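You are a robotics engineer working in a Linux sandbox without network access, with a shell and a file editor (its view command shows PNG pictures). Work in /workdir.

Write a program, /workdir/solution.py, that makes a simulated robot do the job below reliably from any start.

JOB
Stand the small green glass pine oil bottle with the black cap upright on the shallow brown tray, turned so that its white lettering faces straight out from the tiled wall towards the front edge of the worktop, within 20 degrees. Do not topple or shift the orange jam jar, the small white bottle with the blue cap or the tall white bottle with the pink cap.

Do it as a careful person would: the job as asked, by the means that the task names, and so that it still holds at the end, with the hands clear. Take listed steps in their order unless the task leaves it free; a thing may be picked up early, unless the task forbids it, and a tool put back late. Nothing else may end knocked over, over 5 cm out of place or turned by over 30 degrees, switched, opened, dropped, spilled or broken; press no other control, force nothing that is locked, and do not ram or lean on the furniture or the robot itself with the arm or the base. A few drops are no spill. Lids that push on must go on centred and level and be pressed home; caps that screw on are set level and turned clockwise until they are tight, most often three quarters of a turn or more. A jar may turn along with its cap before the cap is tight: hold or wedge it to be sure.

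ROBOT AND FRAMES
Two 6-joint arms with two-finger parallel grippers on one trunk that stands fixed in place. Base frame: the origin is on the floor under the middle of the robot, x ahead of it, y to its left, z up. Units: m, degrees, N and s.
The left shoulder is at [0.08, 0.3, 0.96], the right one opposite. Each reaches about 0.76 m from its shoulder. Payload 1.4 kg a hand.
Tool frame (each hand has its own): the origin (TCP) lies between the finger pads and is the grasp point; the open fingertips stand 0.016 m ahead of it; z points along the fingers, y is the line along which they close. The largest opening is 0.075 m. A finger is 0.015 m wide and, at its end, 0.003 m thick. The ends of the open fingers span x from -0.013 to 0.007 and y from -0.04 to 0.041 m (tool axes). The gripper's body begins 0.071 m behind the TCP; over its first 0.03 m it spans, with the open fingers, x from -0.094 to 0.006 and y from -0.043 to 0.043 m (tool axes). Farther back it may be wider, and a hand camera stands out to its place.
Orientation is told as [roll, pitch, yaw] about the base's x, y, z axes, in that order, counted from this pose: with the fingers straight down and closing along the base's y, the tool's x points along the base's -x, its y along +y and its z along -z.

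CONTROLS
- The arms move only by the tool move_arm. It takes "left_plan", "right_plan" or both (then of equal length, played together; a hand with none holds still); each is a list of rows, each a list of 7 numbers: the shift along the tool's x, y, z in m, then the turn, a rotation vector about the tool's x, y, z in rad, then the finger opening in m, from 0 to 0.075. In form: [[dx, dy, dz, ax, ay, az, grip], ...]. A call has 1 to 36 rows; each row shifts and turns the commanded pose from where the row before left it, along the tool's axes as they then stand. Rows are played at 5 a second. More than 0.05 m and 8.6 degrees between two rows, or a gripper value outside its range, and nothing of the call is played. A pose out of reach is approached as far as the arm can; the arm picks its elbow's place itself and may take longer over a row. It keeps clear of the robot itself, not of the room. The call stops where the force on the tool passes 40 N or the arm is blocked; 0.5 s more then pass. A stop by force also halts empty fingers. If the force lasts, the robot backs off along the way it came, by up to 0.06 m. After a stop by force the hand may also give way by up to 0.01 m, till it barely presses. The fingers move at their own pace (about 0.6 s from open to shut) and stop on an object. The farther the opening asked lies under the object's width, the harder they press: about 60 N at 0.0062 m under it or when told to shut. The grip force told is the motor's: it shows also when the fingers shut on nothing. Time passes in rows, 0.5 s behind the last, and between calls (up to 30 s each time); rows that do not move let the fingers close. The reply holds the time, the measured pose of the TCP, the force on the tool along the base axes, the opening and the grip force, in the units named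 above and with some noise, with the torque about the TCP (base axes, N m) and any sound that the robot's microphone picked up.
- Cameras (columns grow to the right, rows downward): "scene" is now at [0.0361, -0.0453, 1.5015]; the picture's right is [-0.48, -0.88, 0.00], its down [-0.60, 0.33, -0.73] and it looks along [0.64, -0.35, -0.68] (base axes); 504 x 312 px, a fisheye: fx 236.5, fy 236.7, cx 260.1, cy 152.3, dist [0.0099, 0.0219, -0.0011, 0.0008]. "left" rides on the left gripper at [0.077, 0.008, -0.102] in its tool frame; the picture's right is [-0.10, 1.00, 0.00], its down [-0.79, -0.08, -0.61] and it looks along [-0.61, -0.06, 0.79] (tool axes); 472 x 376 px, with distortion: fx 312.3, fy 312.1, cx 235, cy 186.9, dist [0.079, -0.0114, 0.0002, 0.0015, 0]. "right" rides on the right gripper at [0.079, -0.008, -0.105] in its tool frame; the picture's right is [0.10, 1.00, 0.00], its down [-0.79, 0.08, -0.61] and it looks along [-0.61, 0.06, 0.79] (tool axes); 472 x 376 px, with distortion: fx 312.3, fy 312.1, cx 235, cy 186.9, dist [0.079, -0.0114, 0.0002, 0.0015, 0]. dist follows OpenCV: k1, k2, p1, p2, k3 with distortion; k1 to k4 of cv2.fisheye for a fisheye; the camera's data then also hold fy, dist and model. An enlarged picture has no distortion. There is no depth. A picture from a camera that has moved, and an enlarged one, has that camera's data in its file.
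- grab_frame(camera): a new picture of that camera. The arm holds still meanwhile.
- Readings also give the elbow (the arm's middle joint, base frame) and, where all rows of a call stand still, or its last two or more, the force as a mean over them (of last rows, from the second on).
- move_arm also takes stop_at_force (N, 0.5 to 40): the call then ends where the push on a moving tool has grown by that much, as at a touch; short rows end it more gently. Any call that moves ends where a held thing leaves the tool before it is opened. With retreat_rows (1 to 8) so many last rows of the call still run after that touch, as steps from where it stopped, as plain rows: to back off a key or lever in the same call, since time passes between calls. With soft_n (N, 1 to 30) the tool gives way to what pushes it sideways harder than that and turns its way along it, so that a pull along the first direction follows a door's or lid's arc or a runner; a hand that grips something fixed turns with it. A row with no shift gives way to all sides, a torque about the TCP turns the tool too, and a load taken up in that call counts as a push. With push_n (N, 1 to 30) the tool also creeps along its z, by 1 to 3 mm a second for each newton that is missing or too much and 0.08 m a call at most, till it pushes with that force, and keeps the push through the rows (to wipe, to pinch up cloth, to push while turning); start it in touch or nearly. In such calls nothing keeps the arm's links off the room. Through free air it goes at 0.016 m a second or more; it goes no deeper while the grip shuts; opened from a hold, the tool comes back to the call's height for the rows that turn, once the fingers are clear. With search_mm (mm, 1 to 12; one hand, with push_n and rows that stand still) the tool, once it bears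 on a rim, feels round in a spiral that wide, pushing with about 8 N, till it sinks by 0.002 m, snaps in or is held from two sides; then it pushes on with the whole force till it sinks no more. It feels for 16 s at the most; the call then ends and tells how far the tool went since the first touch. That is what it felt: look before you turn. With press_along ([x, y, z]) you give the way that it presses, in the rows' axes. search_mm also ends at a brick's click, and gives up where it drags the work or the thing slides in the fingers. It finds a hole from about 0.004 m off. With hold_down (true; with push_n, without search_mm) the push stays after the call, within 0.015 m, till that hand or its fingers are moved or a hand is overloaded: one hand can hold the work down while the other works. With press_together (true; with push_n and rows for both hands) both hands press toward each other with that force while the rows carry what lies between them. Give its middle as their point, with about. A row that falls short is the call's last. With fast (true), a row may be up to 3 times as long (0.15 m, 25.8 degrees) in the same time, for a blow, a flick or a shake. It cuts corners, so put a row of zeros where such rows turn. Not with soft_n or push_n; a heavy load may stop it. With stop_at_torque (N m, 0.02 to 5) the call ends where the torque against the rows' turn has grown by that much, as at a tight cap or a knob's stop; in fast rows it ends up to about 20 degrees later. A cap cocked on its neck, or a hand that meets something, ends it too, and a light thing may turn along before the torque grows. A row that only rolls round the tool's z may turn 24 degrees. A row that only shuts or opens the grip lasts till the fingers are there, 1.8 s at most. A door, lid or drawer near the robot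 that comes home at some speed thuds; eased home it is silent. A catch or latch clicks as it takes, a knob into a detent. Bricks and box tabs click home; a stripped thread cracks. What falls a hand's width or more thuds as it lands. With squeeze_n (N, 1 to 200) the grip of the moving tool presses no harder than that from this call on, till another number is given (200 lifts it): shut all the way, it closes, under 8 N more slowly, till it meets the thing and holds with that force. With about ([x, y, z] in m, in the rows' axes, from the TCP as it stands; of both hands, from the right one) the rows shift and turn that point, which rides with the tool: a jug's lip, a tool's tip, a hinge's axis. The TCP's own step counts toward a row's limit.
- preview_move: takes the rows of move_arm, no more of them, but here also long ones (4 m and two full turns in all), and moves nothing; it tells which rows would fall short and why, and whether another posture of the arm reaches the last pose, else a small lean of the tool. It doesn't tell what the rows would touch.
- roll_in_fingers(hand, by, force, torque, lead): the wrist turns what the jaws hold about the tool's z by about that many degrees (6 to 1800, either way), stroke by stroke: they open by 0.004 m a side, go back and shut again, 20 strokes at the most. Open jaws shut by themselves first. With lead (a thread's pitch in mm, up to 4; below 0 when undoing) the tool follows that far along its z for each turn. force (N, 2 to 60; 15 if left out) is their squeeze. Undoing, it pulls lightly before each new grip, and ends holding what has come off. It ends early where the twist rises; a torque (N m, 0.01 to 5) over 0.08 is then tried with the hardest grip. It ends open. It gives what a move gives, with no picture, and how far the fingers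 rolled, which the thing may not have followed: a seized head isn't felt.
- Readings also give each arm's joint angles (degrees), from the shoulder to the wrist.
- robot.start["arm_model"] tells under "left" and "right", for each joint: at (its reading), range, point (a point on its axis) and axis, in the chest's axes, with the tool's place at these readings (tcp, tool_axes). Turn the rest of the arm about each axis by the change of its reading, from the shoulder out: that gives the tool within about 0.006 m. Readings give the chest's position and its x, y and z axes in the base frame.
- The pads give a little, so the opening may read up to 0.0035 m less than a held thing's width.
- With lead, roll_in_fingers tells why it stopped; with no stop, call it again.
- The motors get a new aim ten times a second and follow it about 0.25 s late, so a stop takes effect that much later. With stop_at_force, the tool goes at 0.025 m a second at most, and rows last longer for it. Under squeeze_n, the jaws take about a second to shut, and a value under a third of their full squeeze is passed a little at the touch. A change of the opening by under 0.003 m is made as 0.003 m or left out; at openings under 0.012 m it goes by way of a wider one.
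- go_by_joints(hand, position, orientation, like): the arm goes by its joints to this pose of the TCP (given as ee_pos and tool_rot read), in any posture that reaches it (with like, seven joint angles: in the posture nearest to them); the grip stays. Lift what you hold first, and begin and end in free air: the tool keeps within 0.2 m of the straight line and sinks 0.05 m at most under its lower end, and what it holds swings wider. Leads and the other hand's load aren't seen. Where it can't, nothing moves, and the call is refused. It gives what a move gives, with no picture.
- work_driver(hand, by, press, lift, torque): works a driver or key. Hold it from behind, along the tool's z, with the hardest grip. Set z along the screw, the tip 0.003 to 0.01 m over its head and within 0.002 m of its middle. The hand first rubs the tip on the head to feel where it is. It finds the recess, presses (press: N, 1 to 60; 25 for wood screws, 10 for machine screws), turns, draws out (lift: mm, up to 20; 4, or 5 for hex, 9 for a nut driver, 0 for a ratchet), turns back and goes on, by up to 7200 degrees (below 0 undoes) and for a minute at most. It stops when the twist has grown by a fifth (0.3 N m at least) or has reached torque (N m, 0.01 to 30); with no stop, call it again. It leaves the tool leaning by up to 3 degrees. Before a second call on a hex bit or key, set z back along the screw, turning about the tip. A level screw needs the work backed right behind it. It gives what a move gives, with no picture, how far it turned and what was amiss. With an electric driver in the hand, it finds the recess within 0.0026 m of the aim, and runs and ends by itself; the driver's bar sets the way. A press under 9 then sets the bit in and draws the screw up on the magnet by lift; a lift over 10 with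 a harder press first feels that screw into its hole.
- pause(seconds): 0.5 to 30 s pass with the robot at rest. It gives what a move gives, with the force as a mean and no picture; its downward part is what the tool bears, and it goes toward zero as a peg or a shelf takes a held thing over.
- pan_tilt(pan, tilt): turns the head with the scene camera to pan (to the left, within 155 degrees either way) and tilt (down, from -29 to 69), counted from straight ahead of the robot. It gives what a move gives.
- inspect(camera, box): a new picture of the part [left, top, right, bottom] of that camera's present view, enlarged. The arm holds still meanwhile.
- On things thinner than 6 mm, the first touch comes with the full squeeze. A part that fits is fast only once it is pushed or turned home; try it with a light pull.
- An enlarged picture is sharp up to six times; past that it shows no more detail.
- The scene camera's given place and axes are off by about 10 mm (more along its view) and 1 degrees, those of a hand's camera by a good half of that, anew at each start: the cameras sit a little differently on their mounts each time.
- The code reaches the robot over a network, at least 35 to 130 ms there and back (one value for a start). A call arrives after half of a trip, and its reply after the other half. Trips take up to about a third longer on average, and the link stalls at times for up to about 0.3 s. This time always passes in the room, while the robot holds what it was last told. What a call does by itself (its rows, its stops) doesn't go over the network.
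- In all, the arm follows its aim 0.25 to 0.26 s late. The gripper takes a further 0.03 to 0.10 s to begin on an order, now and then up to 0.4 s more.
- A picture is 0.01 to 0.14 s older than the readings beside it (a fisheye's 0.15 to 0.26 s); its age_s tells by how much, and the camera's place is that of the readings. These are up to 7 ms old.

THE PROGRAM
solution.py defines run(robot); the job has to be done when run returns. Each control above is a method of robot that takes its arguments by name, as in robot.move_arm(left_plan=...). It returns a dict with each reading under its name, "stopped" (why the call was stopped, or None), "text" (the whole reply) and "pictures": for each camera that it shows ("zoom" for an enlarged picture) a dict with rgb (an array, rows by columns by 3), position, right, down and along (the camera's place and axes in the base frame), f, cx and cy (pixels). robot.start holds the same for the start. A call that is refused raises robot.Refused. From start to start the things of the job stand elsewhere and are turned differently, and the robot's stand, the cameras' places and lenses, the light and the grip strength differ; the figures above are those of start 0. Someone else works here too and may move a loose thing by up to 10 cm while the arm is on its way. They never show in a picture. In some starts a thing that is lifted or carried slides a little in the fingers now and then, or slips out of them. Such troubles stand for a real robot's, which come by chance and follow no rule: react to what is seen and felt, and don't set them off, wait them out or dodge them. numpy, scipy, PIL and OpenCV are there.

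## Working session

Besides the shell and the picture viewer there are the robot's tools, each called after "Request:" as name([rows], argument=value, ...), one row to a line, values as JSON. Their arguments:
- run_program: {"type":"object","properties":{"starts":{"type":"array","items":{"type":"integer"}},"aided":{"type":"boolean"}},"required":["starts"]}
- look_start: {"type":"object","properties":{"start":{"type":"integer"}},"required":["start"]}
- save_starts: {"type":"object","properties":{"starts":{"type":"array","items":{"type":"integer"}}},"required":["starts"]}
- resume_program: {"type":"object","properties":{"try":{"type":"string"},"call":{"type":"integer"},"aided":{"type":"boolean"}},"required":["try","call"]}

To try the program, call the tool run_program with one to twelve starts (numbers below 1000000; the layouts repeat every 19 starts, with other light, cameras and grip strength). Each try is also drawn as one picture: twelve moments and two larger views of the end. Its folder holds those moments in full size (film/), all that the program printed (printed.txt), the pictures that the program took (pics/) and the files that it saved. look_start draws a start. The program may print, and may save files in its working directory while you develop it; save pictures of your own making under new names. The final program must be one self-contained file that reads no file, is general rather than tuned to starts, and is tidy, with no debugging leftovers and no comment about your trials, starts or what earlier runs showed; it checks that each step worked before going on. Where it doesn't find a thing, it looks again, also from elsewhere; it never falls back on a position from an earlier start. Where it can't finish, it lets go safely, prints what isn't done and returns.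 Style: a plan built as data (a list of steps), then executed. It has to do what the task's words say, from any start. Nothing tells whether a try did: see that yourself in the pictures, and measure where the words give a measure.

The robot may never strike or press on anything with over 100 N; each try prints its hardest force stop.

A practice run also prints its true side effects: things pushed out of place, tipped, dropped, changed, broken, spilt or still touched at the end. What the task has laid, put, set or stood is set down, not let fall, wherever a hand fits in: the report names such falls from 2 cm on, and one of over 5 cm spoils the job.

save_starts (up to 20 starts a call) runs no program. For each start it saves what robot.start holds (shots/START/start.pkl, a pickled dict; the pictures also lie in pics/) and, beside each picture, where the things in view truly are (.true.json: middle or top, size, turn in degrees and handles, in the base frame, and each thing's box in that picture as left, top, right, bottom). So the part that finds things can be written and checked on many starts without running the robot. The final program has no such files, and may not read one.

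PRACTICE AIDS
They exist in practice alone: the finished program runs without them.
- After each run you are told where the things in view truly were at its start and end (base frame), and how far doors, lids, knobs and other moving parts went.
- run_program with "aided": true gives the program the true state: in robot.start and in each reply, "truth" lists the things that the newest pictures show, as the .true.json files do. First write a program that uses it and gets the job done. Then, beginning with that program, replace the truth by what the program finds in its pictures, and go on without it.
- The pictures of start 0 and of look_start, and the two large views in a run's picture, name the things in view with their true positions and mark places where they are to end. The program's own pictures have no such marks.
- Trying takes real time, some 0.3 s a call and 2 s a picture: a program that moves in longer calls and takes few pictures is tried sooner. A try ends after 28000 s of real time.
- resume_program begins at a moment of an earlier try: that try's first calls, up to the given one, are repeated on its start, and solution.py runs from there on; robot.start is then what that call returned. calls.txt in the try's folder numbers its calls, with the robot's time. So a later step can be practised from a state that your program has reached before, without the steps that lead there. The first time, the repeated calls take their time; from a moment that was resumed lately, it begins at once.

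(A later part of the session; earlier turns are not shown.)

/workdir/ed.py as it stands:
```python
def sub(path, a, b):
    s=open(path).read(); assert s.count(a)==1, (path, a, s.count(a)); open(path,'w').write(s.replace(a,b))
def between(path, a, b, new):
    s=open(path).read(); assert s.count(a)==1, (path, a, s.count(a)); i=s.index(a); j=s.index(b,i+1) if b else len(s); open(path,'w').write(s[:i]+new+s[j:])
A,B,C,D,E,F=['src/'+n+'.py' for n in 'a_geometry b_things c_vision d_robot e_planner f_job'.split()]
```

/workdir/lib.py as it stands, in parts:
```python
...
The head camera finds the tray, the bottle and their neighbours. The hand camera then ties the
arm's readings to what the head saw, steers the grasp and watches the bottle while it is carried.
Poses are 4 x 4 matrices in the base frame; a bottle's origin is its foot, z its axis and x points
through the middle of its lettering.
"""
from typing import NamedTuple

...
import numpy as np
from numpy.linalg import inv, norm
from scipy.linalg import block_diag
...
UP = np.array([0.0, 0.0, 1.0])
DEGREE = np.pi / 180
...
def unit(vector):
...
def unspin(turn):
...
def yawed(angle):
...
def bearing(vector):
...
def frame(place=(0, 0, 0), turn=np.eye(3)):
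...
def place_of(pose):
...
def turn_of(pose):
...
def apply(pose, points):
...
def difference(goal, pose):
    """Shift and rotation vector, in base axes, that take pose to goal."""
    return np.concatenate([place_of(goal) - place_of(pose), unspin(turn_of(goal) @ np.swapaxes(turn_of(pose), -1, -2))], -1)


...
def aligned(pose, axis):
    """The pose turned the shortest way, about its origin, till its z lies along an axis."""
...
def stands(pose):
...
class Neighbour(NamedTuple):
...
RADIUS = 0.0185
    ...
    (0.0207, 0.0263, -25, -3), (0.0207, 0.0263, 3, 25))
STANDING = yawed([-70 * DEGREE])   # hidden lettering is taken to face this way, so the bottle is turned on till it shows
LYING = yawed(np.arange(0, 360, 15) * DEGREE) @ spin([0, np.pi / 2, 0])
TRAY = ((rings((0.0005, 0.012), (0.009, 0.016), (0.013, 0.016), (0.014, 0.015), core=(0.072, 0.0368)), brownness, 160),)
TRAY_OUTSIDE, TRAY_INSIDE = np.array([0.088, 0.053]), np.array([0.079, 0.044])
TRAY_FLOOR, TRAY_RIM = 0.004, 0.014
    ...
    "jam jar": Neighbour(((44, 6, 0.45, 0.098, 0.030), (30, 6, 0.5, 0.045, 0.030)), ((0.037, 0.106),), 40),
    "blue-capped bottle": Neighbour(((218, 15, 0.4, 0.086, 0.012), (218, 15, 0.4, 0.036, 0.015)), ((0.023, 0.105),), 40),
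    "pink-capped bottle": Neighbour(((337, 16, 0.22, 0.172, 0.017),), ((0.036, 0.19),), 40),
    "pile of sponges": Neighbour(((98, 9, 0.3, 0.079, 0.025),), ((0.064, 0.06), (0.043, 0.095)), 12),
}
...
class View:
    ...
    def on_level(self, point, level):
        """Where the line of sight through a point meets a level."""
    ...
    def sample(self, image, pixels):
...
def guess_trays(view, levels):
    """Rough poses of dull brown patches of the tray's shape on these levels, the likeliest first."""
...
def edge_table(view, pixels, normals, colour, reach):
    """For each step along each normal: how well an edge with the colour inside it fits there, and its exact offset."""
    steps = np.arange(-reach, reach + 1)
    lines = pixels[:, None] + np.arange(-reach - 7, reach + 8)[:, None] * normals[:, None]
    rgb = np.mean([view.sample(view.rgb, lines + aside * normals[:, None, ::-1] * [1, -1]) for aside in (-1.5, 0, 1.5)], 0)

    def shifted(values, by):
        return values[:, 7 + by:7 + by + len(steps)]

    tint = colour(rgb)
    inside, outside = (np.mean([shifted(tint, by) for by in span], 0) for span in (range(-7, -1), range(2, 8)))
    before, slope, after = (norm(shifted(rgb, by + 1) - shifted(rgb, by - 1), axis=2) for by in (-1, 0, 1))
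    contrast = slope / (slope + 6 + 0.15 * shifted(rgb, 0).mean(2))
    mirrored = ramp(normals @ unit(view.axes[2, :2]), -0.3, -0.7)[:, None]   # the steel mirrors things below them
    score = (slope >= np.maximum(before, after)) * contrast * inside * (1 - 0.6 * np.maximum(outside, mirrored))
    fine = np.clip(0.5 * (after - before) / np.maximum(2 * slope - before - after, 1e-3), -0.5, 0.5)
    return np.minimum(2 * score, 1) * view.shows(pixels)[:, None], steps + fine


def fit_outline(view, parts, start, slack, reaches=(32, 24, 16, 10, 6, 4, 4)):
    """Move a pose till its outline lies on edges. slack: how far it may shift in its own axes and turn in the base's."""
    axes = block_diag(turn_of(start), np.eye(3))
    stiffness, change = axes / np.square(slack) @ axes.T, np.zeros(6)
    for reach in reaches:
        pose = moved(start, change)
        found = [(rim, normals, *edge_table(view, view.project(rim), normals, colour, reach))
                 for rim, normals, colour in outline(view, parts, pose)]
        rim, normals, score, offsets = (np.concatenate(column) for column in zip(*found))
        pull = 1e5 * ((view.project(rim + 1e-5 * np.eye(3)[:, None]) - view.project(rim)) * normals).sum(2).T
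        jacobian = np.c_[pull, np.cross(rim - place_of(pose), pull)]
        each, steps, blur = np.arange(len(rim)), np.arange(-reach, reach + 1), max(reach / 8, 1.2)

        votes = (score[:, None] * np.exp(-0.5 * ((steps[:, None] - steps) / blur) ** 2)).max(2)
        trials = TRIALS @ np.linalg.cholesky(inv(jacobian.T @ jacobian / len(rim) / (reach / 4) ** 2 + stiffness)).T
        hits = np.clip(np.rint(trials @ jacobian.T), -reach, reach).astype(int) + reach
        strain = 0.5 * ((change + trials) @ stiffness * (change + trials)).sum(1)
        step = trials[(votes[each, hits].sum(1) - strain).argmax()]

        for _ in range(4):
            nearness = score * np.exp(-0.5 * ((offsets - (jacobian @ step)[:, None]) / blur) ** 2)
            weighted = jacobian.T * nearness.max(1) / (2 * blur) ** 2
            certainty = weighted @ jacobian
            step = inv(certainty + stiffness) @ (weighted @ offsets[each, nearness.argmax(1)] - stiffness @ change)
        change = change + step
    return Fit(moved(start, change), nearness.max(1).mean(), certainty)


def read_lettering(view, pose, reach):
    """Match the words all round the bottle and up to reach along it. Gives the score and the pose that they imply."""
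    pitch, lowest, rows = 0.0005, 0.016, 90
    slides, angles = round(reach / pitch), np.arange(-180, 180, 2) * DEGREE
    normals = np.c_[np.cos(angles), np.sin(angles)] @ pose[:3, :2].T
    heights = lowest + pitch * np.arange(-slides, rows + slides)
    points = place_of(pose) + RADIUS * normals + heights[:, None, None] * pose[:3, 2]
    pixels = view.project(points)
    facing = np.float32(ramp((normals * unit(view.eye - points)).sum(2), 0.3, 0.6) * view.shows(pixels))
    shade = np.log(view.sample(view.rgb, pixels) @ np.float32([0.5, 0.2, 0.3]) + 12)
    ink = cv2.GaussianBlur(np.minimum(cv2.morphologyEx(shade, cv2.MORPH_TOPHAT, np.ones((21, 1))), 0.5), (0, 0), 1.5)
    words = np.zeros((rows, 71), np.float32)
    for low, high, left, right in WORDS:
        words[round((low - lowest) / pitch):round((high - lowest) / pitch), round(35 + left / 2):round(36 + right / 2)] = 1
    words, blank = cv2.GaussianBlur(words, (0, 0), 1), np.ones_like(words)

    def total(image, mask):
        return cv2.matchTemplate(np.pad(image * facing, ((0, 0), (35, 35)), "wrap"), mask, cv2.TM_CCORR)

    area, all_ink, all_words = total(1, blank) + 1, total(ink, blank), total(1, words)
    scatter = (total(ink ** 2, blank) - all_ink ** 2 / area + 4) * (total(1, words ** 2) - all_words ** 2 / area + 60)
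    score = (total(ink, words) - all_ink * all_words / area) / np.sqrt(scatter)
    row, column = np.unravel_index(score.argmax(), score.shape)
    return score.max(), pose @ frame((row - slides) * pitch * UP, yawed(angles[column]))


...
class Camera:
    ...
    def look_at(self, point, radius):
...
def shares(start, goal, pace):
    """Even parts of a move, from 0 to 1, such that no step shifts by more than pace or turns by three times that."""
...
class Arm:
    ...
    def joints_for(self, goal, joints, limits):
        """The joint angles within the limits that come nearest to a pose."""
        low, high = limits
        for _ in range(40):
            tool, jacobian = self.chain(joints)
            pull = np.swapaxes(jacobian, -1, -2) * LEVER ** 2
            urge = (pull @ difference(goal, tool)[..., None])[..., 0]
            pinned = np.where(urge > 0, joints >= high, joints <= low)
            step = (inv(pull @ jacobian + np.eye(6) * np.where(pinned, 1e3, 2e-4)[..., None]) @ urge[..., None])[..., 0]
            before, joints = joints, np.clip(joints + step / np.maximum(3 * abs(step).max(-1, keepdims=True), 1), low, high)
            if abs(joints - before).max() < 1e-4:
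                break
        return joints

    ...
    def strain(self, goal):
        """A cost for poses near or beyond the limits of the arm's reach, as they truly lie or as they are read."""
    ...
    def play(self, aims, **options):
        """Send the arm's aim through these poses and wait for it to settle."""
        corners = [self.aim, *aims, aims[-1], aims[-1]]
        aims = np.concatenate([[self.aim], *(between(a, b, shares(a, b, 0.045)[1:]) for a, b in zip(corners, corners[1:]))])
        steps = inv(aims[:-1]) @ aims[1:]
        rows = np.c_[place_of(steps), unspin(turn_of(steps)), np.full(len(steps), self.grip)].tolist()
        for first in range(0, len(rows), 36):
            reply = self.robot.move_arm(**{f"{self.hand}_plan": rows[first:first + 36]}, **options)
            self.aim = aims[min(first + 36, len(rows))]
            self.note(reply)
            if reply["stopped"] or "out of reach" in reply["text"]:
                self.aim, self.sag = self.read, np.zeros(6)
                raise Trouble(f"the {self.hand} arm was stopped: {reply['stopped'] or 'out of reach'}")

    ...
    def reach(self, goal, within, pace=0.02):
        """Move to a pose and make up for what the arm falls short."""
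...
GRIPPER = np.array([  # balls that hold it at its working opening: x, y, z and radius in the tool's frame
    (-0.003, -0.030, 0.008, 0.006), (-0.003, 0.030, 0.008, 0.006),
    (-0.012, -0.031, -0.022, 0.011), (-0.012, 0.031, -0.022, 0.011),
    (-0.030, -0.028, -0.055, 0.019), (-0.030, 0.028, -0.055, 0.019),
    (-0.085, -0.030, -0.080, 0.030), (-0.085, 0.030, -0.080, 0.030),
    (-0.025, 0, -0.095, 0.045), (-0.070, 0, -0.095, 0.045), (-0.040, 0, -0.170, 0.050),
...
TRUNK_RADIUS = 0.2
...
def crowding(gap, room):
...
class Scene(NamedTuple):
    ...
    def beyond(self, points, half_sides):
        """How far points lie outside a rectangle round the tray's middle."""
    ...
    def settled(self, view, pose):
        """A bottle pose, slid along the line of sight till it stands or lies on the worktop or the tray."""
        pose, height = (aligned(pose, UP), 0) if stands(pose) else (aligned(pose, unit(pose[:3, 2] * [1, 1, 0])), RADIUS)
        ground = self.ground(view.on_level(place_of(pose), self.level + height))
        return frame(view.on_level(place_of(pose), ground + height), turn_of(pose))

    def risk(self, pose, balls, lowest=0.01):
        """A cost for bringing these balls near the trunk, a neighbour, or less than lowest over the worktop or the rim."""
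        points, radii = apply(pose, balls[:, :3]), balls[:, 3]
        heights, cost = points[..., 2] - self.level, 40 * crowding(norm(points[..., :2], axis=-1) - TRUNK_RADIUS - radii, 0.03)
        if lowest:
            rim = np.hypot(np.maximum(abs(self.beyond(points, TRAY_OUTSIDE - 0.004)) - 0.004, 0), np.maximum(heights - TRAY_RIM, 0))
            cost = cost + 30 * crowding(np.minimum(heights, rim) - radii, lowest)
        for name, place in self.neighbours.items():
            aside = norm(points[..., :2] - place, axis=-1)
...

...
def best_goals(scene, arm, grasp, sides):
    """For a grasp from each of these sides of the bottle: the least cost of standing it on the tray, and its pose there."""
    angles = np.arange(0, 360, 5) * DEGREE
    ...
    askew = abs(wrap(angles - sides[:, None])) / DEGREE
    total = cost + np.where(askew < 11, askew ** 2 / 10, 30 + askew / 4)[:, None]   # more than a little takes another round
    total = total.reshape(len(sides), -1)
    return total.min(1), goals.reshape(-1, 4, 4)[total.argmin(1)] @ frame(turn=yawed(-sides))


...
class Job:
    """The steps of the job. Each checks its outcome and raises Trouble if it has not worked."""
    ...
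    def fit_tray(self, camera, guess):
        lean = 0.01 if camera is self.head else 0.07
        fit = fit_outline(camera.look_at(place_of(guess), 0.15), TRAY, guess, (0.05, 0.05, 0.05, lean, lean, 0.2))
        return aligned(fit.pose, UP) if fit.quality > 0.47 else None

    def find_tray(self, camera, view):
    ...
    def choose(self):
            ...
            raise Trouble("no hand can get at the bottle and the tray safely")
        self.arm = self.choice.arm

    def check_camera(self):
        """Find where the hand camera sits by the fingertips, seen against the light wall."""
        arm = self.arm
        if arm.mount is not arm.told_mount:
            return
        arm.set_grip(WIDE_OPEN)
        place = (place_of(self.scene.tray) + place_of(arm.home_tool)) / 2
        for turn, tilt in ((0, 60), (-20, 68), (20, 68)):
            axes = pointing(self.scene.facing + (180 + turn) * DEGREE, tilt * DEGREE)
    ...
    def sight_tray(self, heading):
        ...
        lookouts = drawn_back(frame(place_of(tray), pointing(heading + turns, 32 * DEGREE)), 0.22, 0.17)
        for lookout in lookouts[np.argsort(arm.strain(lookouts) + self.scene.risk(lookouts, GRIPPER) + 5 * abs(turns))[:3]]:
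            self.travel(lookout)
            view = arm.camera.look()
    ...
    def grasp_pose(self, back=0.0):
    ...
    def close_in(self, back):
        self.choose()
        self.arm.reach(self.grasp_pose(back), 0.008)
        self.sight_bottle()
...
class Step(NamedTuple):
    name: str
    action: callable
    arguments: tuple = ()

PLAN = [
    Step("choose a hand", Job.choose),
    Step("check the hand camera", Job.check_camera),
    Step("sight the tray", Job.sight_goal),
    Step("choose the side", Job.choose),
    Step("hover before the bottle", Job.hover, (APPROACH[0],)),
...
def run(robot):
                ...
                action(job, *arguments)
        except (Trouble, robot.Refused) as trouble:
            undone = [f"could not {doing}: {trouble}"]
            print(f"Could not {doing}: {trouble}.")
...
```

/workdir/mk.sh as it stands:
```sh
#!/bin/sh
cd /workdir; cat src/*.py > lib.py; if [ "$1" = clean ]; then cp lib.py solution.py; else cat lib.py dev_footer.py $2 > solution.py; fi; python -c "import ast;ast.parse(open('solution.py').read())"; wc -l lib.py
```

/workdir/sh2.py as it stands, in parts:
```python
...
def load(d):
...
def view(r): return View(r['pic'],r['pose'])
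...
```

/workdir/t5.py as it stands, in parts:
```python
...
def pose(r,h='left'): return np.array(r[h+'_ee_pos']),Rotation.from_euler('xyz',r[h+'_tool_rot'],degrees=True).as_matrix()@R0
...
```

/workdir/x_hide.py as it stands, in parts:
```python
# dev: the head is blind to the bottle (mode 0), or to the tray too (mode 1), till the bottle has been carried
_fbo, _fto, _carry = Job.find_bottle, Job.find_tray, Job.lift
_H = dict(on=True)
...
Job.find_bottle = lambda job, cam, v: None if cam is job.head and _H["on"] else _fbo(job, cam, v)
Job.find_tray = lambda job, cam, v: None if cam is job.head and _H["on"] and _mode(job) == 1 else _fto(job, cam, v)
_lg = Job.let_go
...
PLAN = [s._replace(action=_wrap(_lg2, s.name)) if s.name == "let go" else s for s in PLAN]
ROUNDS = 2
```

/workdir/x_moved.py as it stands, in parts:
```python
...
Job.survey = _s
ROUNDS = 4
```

```bash
cd /workdir && for s in 0 6; do grep -E "^== survey|tray |TROUBLE|learn" runs/028_start$s/log.txt | cut -c1-210 | head -40; echo; done; python - <<'E'
import pickle
for s in (0,6):
    r=pickle.load(open(f'/workdir/runs/028_start{s}/rec.pkl','rb')); print([(i,x['cam'][0]) for i,x in enumerate(r) if x['step']=='survey' and x['cam']!='scene'])
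E
```

```text
== survey () #0
   pic6 tray fit [528, -37, 941]
   tray [528, -37, 941] 91.9 facing 180.0 {'jam ': [668, -50], 'blue': [559, -127], 'pink': [582, -400], 'pile': [637, 238]} bottle [691, 137, 941] ['the bottle is not on the tray', 'the bottle is not facing ou
== sight the tray () #28
   learn [5, 14, 10] [1.8, 1.2, 1.2] left ([-4, 3, 3], [1.1, 1.6, 0.7]) dq [-0.6, 0.0, -0.2, 0.4, 0.3, -0.2] [3, 1, 4] q 0.61
   learn [5, -18, 6] [1.3, 4.4, -0.0] left ([-1, -2, 0], [0.8, 4.0, 0.6]) dq [1.0, -0.4, -0.5, 2.8, 1.7, 1.2] [10, -2, 4] q 0.67
   learn [-3, -3, 0] [0.7, 4.8, -0.0] left ([-3, -1, 0], [0.5, 4.6, -0.2]) dq [1.1, -0.6, -0.5, 3.2, 2.1, 1.1] [11, -3, 5] q 0.64
   learn [-2, 0, 0] [0.5, 3.1, -0.0] left ([-2, 0, 0], [0.4, 3.0, 0.0]) dq [1.0, -0.6, -0.5, 3.4, 2.1, 0.9] [11, -4, 6] q 0.63
   learn [-5, 2, -1] [0.7, 4.0, -0.0] left ([-5, 1, -1], [0.5, 3.9, 0.1]) dq [1.1, -0.3, -0.8, 3.3, 2.0, 0.9] [11, -3, 6] q 0.61
   learn [-2, 3, 0] [0.2, 2.4, -0.0] left ([-2, 2, 0], [0.2, 2.3, 0.2]) dq [1.0, -0.2, -0.9, 3.4, 1.8, 0.8] [11, -3, 7] q 0.63
   pic23 tray fit [521, -52, 929]
   TROUBLE the tray has moved
== survey () #68
   pic30 tray fit [546, -59, 922]
   tray [546, -59, 922] 90.7 facing 180.5 {'jam ': [705, -90], 'blue': [569, -154], 'pile': [685, 231]} bottle [693, 134, 922] ['the bottle is not on the tray', 'the bottle is not facing out from the wall']
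== sight the tray () #91
   learn [23, -9, -9] [2.0, 1.5, 0.5] left ([-1, 1, 1], [1.1, 1.4, 0.7]) dq [-0.3, 2.1, -0.1, -0.8, 0.5, -0.2] [11, -6, 1] q 0.61
   learn [5, 2, 3] [1.8, 3.3, 0.0] left ([0, 0, 0], [1.1, 3.3, 0.9]) dq [-0.5, 2.5, -0.8, -0.2, -0.4, -0.8] [12, -7, -1] q 0.64
   learn [-1, -3, 3] [1.4, 5.6, 0.0] left ([-2, -1, 0], [1.1, 5.3, -0.1]) dq [-0.5, 2.0, -0.6, 0.7, -0.1, -0.8] [14, -9, 0] q 0.64
   learn [-2, -2, 2] [1.1, 5.2, 0.0] left ([-3, -1, 1], [1.0, 4.9, -0.1]) dq [-0.5, 1.7, -0.4, 1.2, -0.1, -0.9] [16, -10, 1] q 0.63
   learn [-5, -3, 1] [0.6, 6.6, 0.0] left ([-5, -1, 0], [0.6, 6.2, -0.2]) dq [-0.5, 1.7, -0.3, 1.6, 0.2, -0.7] [16, -11, 4] q 0.62
   pic45 tray fit [521, -52, 930]
   TROUBLE the tray has moved
== survey () #131
   pic52 tray fit False
   pic54 tray fit False
   pic58 tray fit False
   pic60 tray fit False
   TROUBLE the tray is not to be seen

== survey () #0
   pic6 tray fit [494, -38, 932]
   tray [494, -38, 932] 91.1 facing 179.5 {'blue': [523, -112], 'pink': [583, -285], 'pile': [589, 255]} bottle [642, 154, 932] ['the bottle is not on the tray', 'the bottle is not facing out from the wall']
== sight the tray () #28
   learn [-18, 5, 29] [-0.3, -1.8, 2.0] left ([-4, 3, 2], [1.2, -0.1, 2.0]) dq [0.6, -2.4, -0.7, 0.5, 0.1, 0.2] [-10, 3, 3] q 0.64
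   TROUBLE the bottle seems to have moved
== survey () #40
   pic22 tray fit False
   pic28 tray fit False
   TROUBLE the tray is not to be seen
== survey () #82
   pic37 tray fit False
   TROUBLE the tray is not to be seen

[(5, 'l'), (6, 'l'), (7, 'l'), (8, 'l'), (9, 'l'), (10, 'l'), (11, 'l'), (12, 'l'), (29, 'l'), (30, 'l'), (31, 'l'), (32, 'l'), (33, 'l'), (34, 'l'), (35, 'l'), (36, 'l'), (51, 'l'), (52, 'l'), (53, 'l'), (54, 'l'), (55, 'l'), (56, 'l'), (57, 'r'), (58, 'r'), (59, 'r'), (60, 'r'), (61, 'r'), (62, 'r')]
[(5, 'l'), (6, 'l'), (7, 'l'), (8, 'l'), (9, 'l'), (10, 'l'), (11, 'l'), (12, 'l'), (21, 'l'), (22, 'l'), (23, 'l'), (24, 'l'), (25, 'l'), (26, 'r'), (27, 'r'), (28, 'r'), (29, 'r'), (30, 'r'), (36, 'l'), (37, 'l'), (38, 'l'), (39, 'l'), (40, 'l'), (41, 'r'), (42, 'r'), (43, 'r'), (44, 'r')]
```

```bash
cd /workdir && cat sh2.py | head -30; python - <<'E'
import pickle,cv2,numpy as np
from PIL import Image
r=pickle.load(open('/workdir/runs/028_start0/rec.pkl','rb'))
ims=[cv2.resize(cv2.imdecode(r[i]['pic']['rgb'],1),(400,320)) for i in (5,6,29,30,51,52,53,54)]
Image.fromarray(np.vstack([np.hstack(ims[:4]),np.hstack(ims[4:])])).save('/workdir/my/z.png')
E
```

```text
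import sys,pickle,numpy as np,cv2
from lib import *
def load(d):
    R=pickle.load(open(f'runs/{d}/rec.pkl','rb'))
    for r in R: r['pic']['rgb']=cv2.imdecode(r['pic']['rgb'],1)
    return R
def view(r): return View(r['pic'],r['pose'])
def draw(r,parts=None,pose=None,H=330,text=''):
    im=r['pic']['rgb'].copy(); im=np.uint8(255*(im/255.)**0.8)
    if pose is not None:
        v=view(r)
        for rim,_,_ in outline(v,parts,pose):
            for p in v.project(rim): cv2.circle(im,(int(p[0]*16),int(p[1]*16)),16,(255,0,255),-1,cv2.LINE_AA,4)
    if r['cam']!='scene': im=im[::-1,::-1]
    im=cv2.resize(im,(int(im.shape[1]*H/im.shape[0]),H),interpolation=cv2.INTER_AREA)
    cv2.putText(im,text,(4,16),0,.5,(255,255,0),1,cv2.LINE_AA); return im
def sheet(ims,n=5):
    rows=[np.hstack(ims[i:i+n]) for i in range(0,len(ims),n)]; w=max(r.shape[1] for r in rows)
    cv2.imwrite('my/z.png',np.vstack([np.pad(r,((0,0),(0,w-r.shape[1]),(0,0))) for r in rows])[:,:,::-1])
if __name__=='__main__':
    ims=[]
    for a in sys.argv[1:]:
        d,ks=a.split(':'); R=load(d)
        for k in map(int,ks.split(',')):
            r=R[k]; f=r['fits'] and r['fits'][0][2]
            ims.append(draw(r,BOTTLE,f[0] if f else None,text=f"{d[-7:]} {k} {r['step'][:18]}"))
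    sheet(ims)
```

View /workdir/my/z.png

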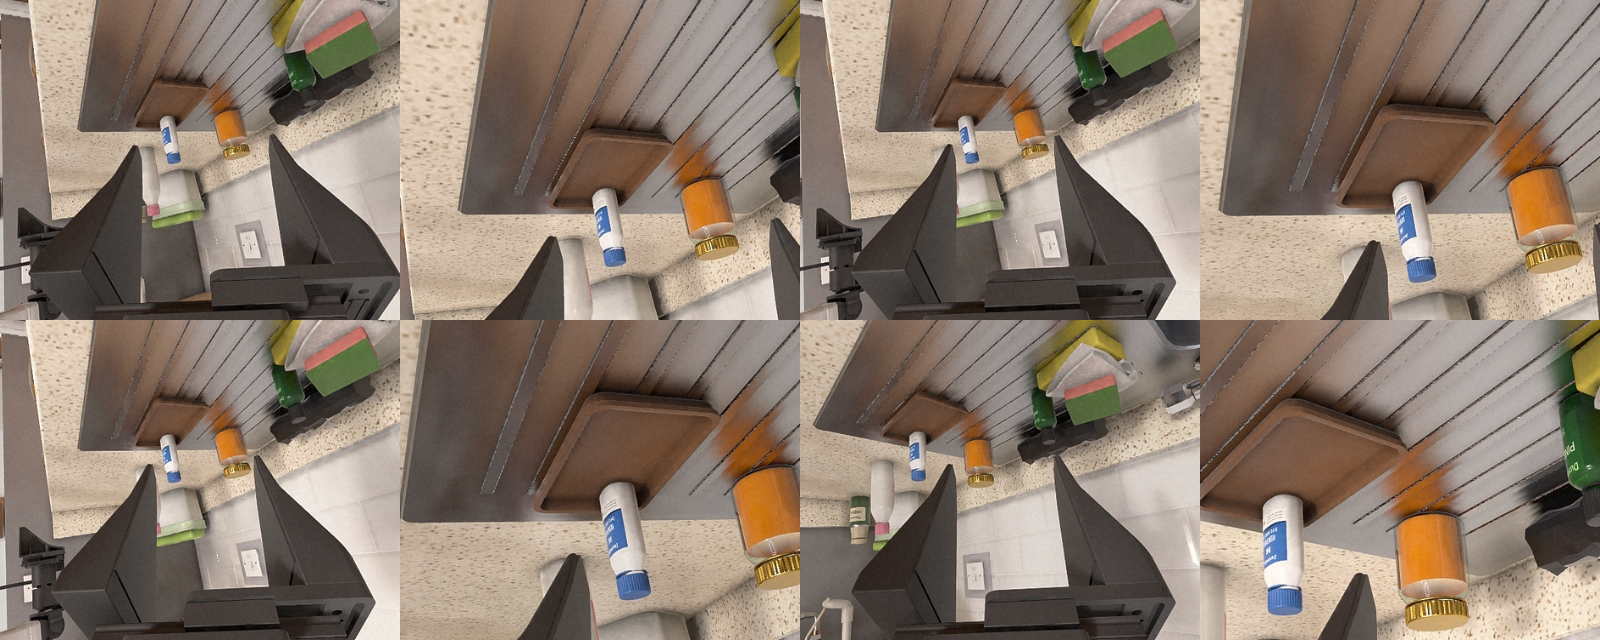

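```bash
cd /workdir && cat > t27.py <<'E'
from sh2 import *
for d,pairs,lev in (('028_start0',((5,6),(29,30),(51,52),(53,54),(57,58),(59,60)),0.922),('028_start6',((21,22),(27,28),(36,37)),0.932)):
    R=load(d)
    for a,b in pairs:
        g=guess_trays(view(R[a]),[lev])
        if not g: print(a,'no guess'); continue
        g=g[0]; v=view(R[b]); out=[]
        for t in (0,-20,20,-40,40):
            f=fit_outline(v,TRAY,g@frame(turn=yawed(t*DEGREE)),(0.05,0.05,0.05,.07,.07,0.2)); out.append(f"{f.quality:.2f}{(place_of(f.pose)*1000).round().astype(int).tolist()}")
        print(a,(place_of(g)*1000).round(),np.degrees(bearing(g[:3,0])).round(),*out)
E
python t27.py
```

```text
5 [ 531. -120.  922.] 0.0 0.25[527, -130, 915] 0.26[534, -135, 911] 0.32[528, -67, 913] 0.16[485, -119, 907] 0.25[529, -67, 919]
29 [ 531. -106.  922.] 0.0 0.24[520, -119, 912] 0.25[521, -110, 914] 0.23[519, -122, 912] 0.15[477, -115, 903] 0.21[519, -58, 917]
51 [ 541. -105.  922.] 0.0 0.25[516, -97, 916] 0.26[517, -98, 915] 0.25[508, -86, 922] 0.26[523, -107, 910] 0.17[528, -82, 906]
53 [631. -41. 922.] 90.0 0.16[646, -55, 915] 0.13[659, -39, 909] 0.17[647, -60, 908] 0.15[618, -44, 905] 0.21[637, -64, 910]
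57 [686. 424. 922.] 80.0 0.31[699, 431, 926] 0.41[676, 444, 918] 0.19[739, 395, 920] 0.24[734, 408, 928] 0.19[741, 392, 921]
59 [694. 418. 922.] 80.0 0.35[721, 423, 931] 0.42[682, 437, 919] 0.19[746, 392, 921] 0.25[740, 408, 929] 0.16[754, 388, 924]
21 [470. -55. 932.] 0.0 0.22[455, -38, 942] 0.22[467, -67, 930] 0.20[422, 54, 980] 0.12[473, -103, 910] 0.13[474, -55, 920]
27 [609. 277. 932.] 90.0 0.11[616, 289, 915] 0.15[641, 274, 924] 0.15[667, 256, 929] 0.14[609, 261, 925] 0.06[610, 293, 933]
36 [477. -72. 932.] 0.0 0.22[462, -60, 933] 0.22[476, -97, 919] 0.22[459, -58, 936] 0.11[432, -72, 914] 0.15[470, -40, 923]
```

```bash
cd /workdir && sed -i 's/for t in (0,-20,20,-40,40)/for t in (0,90,60,120)/' t27.py && python t27.py
```

```text
5 [ 531. -120.  922.] 0.0 0.25[527, -130, 915] 0.59[541, -57, 931] 0.24[519, -57, 925] 0.37[541, -77, 923]
29 [ 531. -106.  922.] 0.0 0.24[520, -119, 912] 0.55[553, -77, 914] 0.20[524, -71, 912] 0.26[524, -63, 919]
51 [ 541. -105.  922.] 0.0 0.25[516, -97, 916] 0.52[557, -93, 910] 0.24[520, -87, 906] 0.32[532, -74, 913]
53 [631. -41. 922.] 90.0 0.16[646, -55, 915] 0.23[608, -40, 919] 0.22[565, -5, 941] 0.17[597, -27, 914]
57 [686. 424. 922.] 80.0 0.31[699, 431, 926] 0.23[687, 449, 918] 0.22[691, 434, 923] 0.24[708, 444, 923]
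59 [694. 418. 922.] 80.0 0.35[721, 423, 931] 0.23[695, 444, 919] 0.22[699, 430, 924] 0.24[712, 442, 923]
21 [470. -55. 932.] 0.0 0.22[455, -38, 942] 0.56[501, -44, 929] 0.17[476, -34, 928] 0.24[487, -66, 916]
27 [609. 277. 932.] 90.0 0.11[616, 289, 915] 0.15[612, 309, 928] 0.06[614, 294, 934] 0.14[601, 257, 925]
36 [477. -72. 932.] 0.0 0.22[462, -60, 933] 0.53[502, -52, 927] 0.18[482, -59, 913] 0.24[483, -64, 918]
```

```bash
cd /workdir && python - <<'E'
from ed import *
sub(F,"""        fit = fit_outline(camera.look_at(place_of(guess), 0.15), TRAY, guess, (0.05, 0.05, 0.05, lean, lean, 0.2))
        return aligned(fit.pose, UP) if fit.quality > 0.47 else None
""","""        view = camera.look_at(place_of(guess), 0.15)
        for start in guess @ frame(turn=yawed([0, np.pi / 2])):
            fit = fit_outline(view, TRAY, start, (0.05, 0.05, 0.05, lean, lean, 0.2))
            if fit.quality > 0.47:
                return aligned(fit.pose, UP)
        return None
""")
sub('x_hide.py','_fbo, _fto, _carry = Job.find_bottle, Job.find_tray, Job.lift','_fbo, _fto, _carry = Job.find_bottle, Job.fit_tray, Job.lift')
sub('x_hide.py','Job.find_tray = lambda','Job.fit_tray = lambda')
sub('x_hide.py','ROUNDS = 2','ROUNDS = 4')
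E
./mk.sh dev x_hide.py
```

```text
1186 lib.py
```

Request:
run_program(starts=[0,6], aided=true)

```text
start 0: the program ran to its end; ended at 455 s after 285 calls; force stops 0; side effects: none; picture: runs/029_start0/film.png
truly, at the start (base frame, m): pine oil bottle middle [0.68, 0.15, 0.959], turned -40.0 degrees; finds tray middle [0.52, -0.04, 0.921], turned -90.0 degrees; ink remover bottle middle [0.54, -0.1, 0.968], turned -90.0 degrees; preserve jar middle [0.69, -0.08, 0.966], turned 12.0 degrees; silk wash bottle middle [0.551, -0.32, 1.005], turned 79.0 degrees; scouring sponge middle [0.628, 0.249, 0.987]; sponge middle [0.625, 0.24, 0.928]; dish cloth middle [0.641, 0.249, 0.953], its own corners [[0.64, 0.297, 0.946], [0.634, 0.291, 0.947], [0.569, 0.276, 0.941], [0.585, 0.281, 0.95]], 38% lying open; room light switch middle [0.245, -0.79, 1.174], turned to 10.0 degrees (shut -10.0, open 10.0); lid middle [0.68, 0.15, 0.997], turned -40.0 degrees; second filling valve middle [0.408, -0.672, 1.368], turned to -0.0 degrees (shut 0.0, open 90.0)
truly, at the end (base frame, m): pine oil bottle middle [0.523, -0.055, 0.963], turned -90.0 degrees; finds tray middle [0.52, -0.04, 0.921], turned -90.0 degrees; ink remover bottle middle [0.54, -0.1, 0.968], turned -90.0 degrees; preserve jar middle [0.69, -0.08, 0.966], turned 12.0 degrees; silk wash bottle middle [0.551, -0.32, 1.005], turned 79.0 degrees; scouring sponge middle [0.629, 0.249, 0.988]; sponge middle [0.625, 0.24, 0.928]; dish cloth middle [0.641, 0.249, 0.953], its own corners [[0.64, 0.297, 0.946], [0.634, 0.291, 0.947], [0.569, 0.276, 0.941], [0.585, 0.281, 0.95]], 38% lying open; lid middle [0.523, -0.055, 1.001], turned -90.0 degrees; second filling valve middle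 [0.408, -0.672, 1.368], turned to -0.0 degrees (shut 0.0, open 90.0)
truly, parts that move: room light switch turns from -10 (shut) to 10 (open) degrees: 10 at the start, 10 to 10 on the way, 10 at the end; second filling valve turns from 0 (shut) to 90 (open) degrees: -0 at the start, -0 to -0 on the way, -0 at the end; tap spout turns from -37 (shut) to 20 (open) degrees: -37 at the start, -37 to -37 on the way, -37 at the end; cold tap turns from 0 (shut) to 90 (open) degrees: 0 at the start, 0 to 0 on the way, 0 at the end; hot tap turns from 0 (shut) to 90 (open) degrees: -0 at the start, -0 to -0 on the way, -0 at the end
Could not see that nothing has moved: the jam jar seems to have moved.
Could not see that nothing has moved: the jam jar seems to have moved.
Could not see that nothing has moved: the blue-capped bottle seems to have moved.
Done: the bottle stands on the tray with its lettering facing out from the wall.

start 6: the program ran to its end; ended at 208 s after 132 calls; force stops 0; side effects: none; picture: runs/029_start6/film.png
truly, at the start (base frame, m): pine oil bottle middle [0.68, 0.15, 0.959], turned -40.0 degrees; finds tray middle [0.52, -0.04, 0.921], turned -90.0 degrees; ink remover bottle middle [0.54, -0.1, 0.968], turned -90.0 degrees; preserve jar middle [0.708, -0.127, 0.966], turned -159.0 degrees; silk wash bottle middle [0.581, -0.239, 1.005], turned 126.0 degrees; scouring sponge middle [0.628, 0.249, 0.987]; sponge middle [0.625, 0.24, 0.928]; dish cloth middle [0.641, 0.249, 0.953], its own corners [[0.64, 0.297, 0.946], [0.634, 0.291, 0.947], [0.569, 0.276, 0.941], [0.585, 0.281, 0.95]], 38% lying open; lid middle [0.68, 0.15, 0.997], turned -40.0 degrees
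truly, at the end (base frame, m): pine oil bottle middle [0.529, -0.042, 0.963], turned -88.0 degrees; finds tray middle [0.52, -0.04, 0.921], turned -90.0 degrees; ink remover bottle middle [0.54, -0.1, 0.968], turned -90.0 degrees; preserve jar middle [0.708, -0.127, 0.966], turned -159.0 degrees; silk wash bottle middle [0.581, -0.239, 1.005], turned 126.0 degrees; scouring sponge middle [0.628, 0.249, 0.987]; sponge middle [0.625, 0.24, 0.928]; dish cloth middle [0.641, 0.249, 0.953], its own corners [[0.64, 0.297, 0.946], [0.634, 0.291, 0.947], [0.569, 0.276, 0.941], [0.585, 0.281, 0.95]], 38% lying open; room light switch middle [0.245, -0.79, 1.174], turned to 10.0 degrees (shut -10.0, open 10.0); lid middle [0.529, -0.042, 1.001], turned -88.0 degrees; second filling valve middle [0.408, -0.672, 1.368], turned to -0.0 degrees (shut 0.0, open 90.0)
truly, parts that move: second filling valve turns from 0 (shut) to 90 (open) degrees: -0 at the start, -0 to -0 on the way, -0 at the end; tap spout turns from -37 (shut) to 20 (open) degrees: -37 at the start, -37 to -37 on the way, -37 at the end; cold tap turns from 0 (shut) to 90 (open) degrees: 0 at the start, 0 to 0 on the way, 0 at the end; hot tap turns from 0 (shut) to 90 (open) degrees: -0 at the start, -0 to -0 on the way, -0 at the end; room light switch turns from -10 (shut) to 10 (open) degrees: 10 at the start, 10 to 10 on the way, 10 at the end
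Could not hover before the bottle: the bottle seems to have moved.
Done: the bottle stands on the tray with its lettering facing out from the wall.
```

```bash
cd /workdir && python - <<'E'
from ed import *
sub(F,"""        self.arm = self.choice.arm

""","""        self.arm = self.choice.arm

    def refine_choice(self):
        \"\"\"Choose again with the corrected readings, but stay on this side of the bottle.\"\"\"
        before = self.choice
        self.choose()
        if norm(difference(self.choice.grasp, before.grasp)[3:]) > 25 * DEGREE:
            self.choice = before

""")
sub(F,"""        self.choose()
        self.arm.reach(self.grasp_pose(back), 0.008)""","""        self.refine_choice()
        self.arm.reach(self.grasp_pose(back), 0.008)""")
sub(F,"""        self.choose()
        for _ in range(3):""","""        self.refine_choice()
        for _ in range(3):""")
sub(F,"    action: callable\n","    action: Callable\n")
sub(A,"from typing import NamedTuple","from typing import Callable, NamedTuple")
sub(A,"from numpy.linalg import inv, norm","from numpy.linalg import LinAlgError, cholesky, inv, norm")
sub(C,"np.linalg.cholesky(","cholesky(")
sub(F,"""        except (Trouble, robot.Refused) as trouble:
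            undone""","""        except (Trouble, LinAlgError, robot.Refused) as trouble:
            undone""")
sub(A,"""arm's readings to what the head saw, steers the grasp and watches the bottle while it is carried.
""","""arm's readings to what the head saw, steers the grasp and watches the bottle while it is carried.
PLAN is run in rounds, each after a fresh look, till that look shows the job done; a bottle that has
slipped is set down and taken anew, and one that has fallen over is first stood up where it lies.

""")
E
./mk.sh clean; awk 'length>120{print FILENAME": "FNR": "length}' src/*.py; python -m pyflakes lib.py 2>&1 | head; python - <<'E'
import re,ast
s=open('/workdir/lib.py').read()
t=ast.parse(s); names=set()
for n in ast.walk(t):
    if isinstance(n,(ast.FunctionDef,ast.ClassDef)): names.add(n.name)
    if isinstance(n,ast.Name) and isinstance(n.ctx,ast.Store): names.add(n.id)
    if isinstance(n,ast.Attribute) and isinstance(n.ctx,ast.Store): names.add(n.attr)
    if isinstance(n,ast.arg): names.add(n.arg)
print([n for n in names if len(re.findall(r'\b'+n+r'\b',s))<2])
E
```

```text
1196 lib.py
src/a_geometry.py: 82: 124
src/b_things.py: 42: 121
src/b_things.py: 49: 121
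src/c_vision.py: 181: 123
src/c_vision.py: 197: 121
src/c_vision.py: 237: 123
src/d_robot.py: 118: 124
src/d_robot.py: 158: 124
src/e_planner.py: 53: 121
src/e_planner.py: 58: 123
src/e_planner.py: 60: 127
src/e_planner.py: 62: 132
src/e_planner.py: 103: 124
src/e_planner.py: 111: 124
src/f_job.py: 194: 124
python3.13: No module named pyflakes
[]
```

```bash
cd /workdir && python - <<'E'
from ed import *
sub(A,"""    return np.concatenate([place_of(goal) - place_of(pose), unspin(turn_of(goal) @ np.swapaxes(turn_of(pose), -1, -2))], -1)
""","""    turn = turn_of(goal) @ np.swapaxes(turn_of(pose), -1, -2)
    return np.concatenate([place_of(goal) - place_of(pose), unspin(turn)], -1)
""")
sub(B,"""STANDING = yawed([-70 * DEGREE])   # hidden lettering is taken to face this way, so the bottle is turned on till it shows
""","""STANDING = yawed([-70 * DEGREE])   # hidden lettering is taken to face so; the bottle is then turned on till it shows
""")
sub(B,"""    "blue-capped bottle": Neighbour(((218, 15, 0.4, 0.086, 0.012), (218, 15, 0.4, 0.036, 0.015)), ((0.023, 0.105),), 40),
""","""    "blue-capped bottle": Neighbour(((218, 15, 0.4, 0.086, 0.012), (218, 15, 0.4, 0.036, 0.015)),
                                    ((0.023, 0.105),), 40),
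""")
sub(C,"""    rgb = np.mean([view.sample(view.rgb, lines + aside * normals[:, None, ::-1] * [1, -1]) for aside in (-1.5, 0, 1.5)], 0)
""","""    tangents = normals[:, None, ::-1] * [1, -1]
    rgb = np.mean([view.sample(view.rgb, lines + aside * tangents) for aside in (-1.5, 0, 1.5)], 0)
""")
sub(C,'''"""Move a pose till its outline lies on edges. slack: how far it may shift in its own axes and turn in the base's."""''',
'''"""Move a pose till its outline lies on edges. slack: its likely shift in its own axes and turn in the base's."""''')
sub(C,"""        words[round((low - lowest) / pitch):round((high - lowest) / pitch), round(35 + left / 2):round(36 + right / 2)] = 1
""","""        band = words[round((low - lowest) / pitch):round((high - lowest) / pitch)]
        band[:, round(35 + left / 2):round(36 + right / 2)] = 1
""")
sub(D,"""            step = (inv(pull @ jacobian + np.eye(6) * np.where(pinned, 1e3, 2e-4)[..., None]) @ urge[..., None])[..., 0]
            before, joints = joints, np.clip(joints + step / np.maximum(3 * abs(step).max(-1, keepdims=True), 1), low, high)
""","""            damping = np.eye(6) * np.where(pinned, 1e3, 2e-4)[..., None]
            step = (inv(pull @ jacobian + damping) @ urge[..., None])[..., 0]
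            step /= np.maximum(3 * abs(step).max(-1, keepdims=True), 1)
            before, joints = joints, np.clip(joints + step, low, high)
""")
sub(D,"""        aims = np.concatenate([[self.aim], *(between(a, b, shares(a, b, 0.045)[1:]) for a, b in zip(corners, corners[1:]))])
""","""        legs = [between(a, b, shares(a, b, 0.045)[1:]) for a, b in zip(corners, corners[1:])]
        aims = np.concatenate([[self.aim], *legs])
""")
sub(E,"""        pose, height = (aligned(pose, UP), 0) if stands(pose) else (aligned(pose, unit(pose[:3, 2] * [1, 1, 0])), RADIUS)
""","""        axis, height = (UP, 0) if stands(pose) else (unit(pose[:3, 2] * [1, 1, 0]), RADIUS)
""")
sub(E,"""        return frame(view.on_level(place_of(pose), ground + height), turn_of(pose))
""","""        return frame(view.on_level(place_of(pose), ground + height), turn_of(aligned(pose, axis)))
""")
between(E,'''        """A cost for bringing these balls''',"        for name, place in self.neighbours.items():",'''        """A cost for bringing these balls near the trunk or a neighbour, or within lowest of the worktop or the rim."""
        points, radii = apply(pose, balls[:, :3]), balls[:, 3]
        heights = points[..., 2] - self.level
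        cost = 40 * crowding(norm(points[..., :2], axis=-1) - TRUNK_RADIUS - radii, 0.03)
        if lowest:
            beside_rim = np.maximum(abs(self.beyond(points, TRAY_OUTSIDE - 0.004)) - 0.004, 0)
            rim = np.hypot(beside_rim, np.maximum(heights - TRAY_RIM, 0))
            cost = cost + 30 * crowding(np.minimum(heights, rim) - radii, lowest)
''')
sub(E,'''"""For a grasp from each of these sides of the bottle: the least cost of standing it on the tray, and its pose there."""''',
'''"""For a grasp from each of these sides: the least cost of standing the bottle on the tray, and its pose there."""''')
sub(E,"""    total = cost + np.where(askew < 11, askew ** 2 / 10, 30 + askew / 4)[:, None]   # more than a little takes another round
    total = total.reshape(len(sides), -1)
""","""    askew_cost = np.where(askew < 11, askew ** 2 / 10, 30 + askew / 4)   # more than a little takes another round
    total = (cost + askew_cost[:, None]).reshape(len(sides), -1)
""")
sub(F,"""        for lookout in lookouts[np.argsort(arm.strain(lookouts) + self.scene.risk(lookouts, GRIPPER) + 5 * abs(turns))[:3]]:
""","""        cost = arm.strain(lookouts) + self.scene.risk(lookouts, GRIPPER) + 5 * abs(turns)
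        for lookout in lookouts[np.argsort(cost)[:3]]:
""")
E
./mk.sh; awk 'length>120{print FILENAME": "FNR": "length}' src/*.py; rm -rf my/src_030; cp -r src my/src_030
```

```text
1206 lib.py
```

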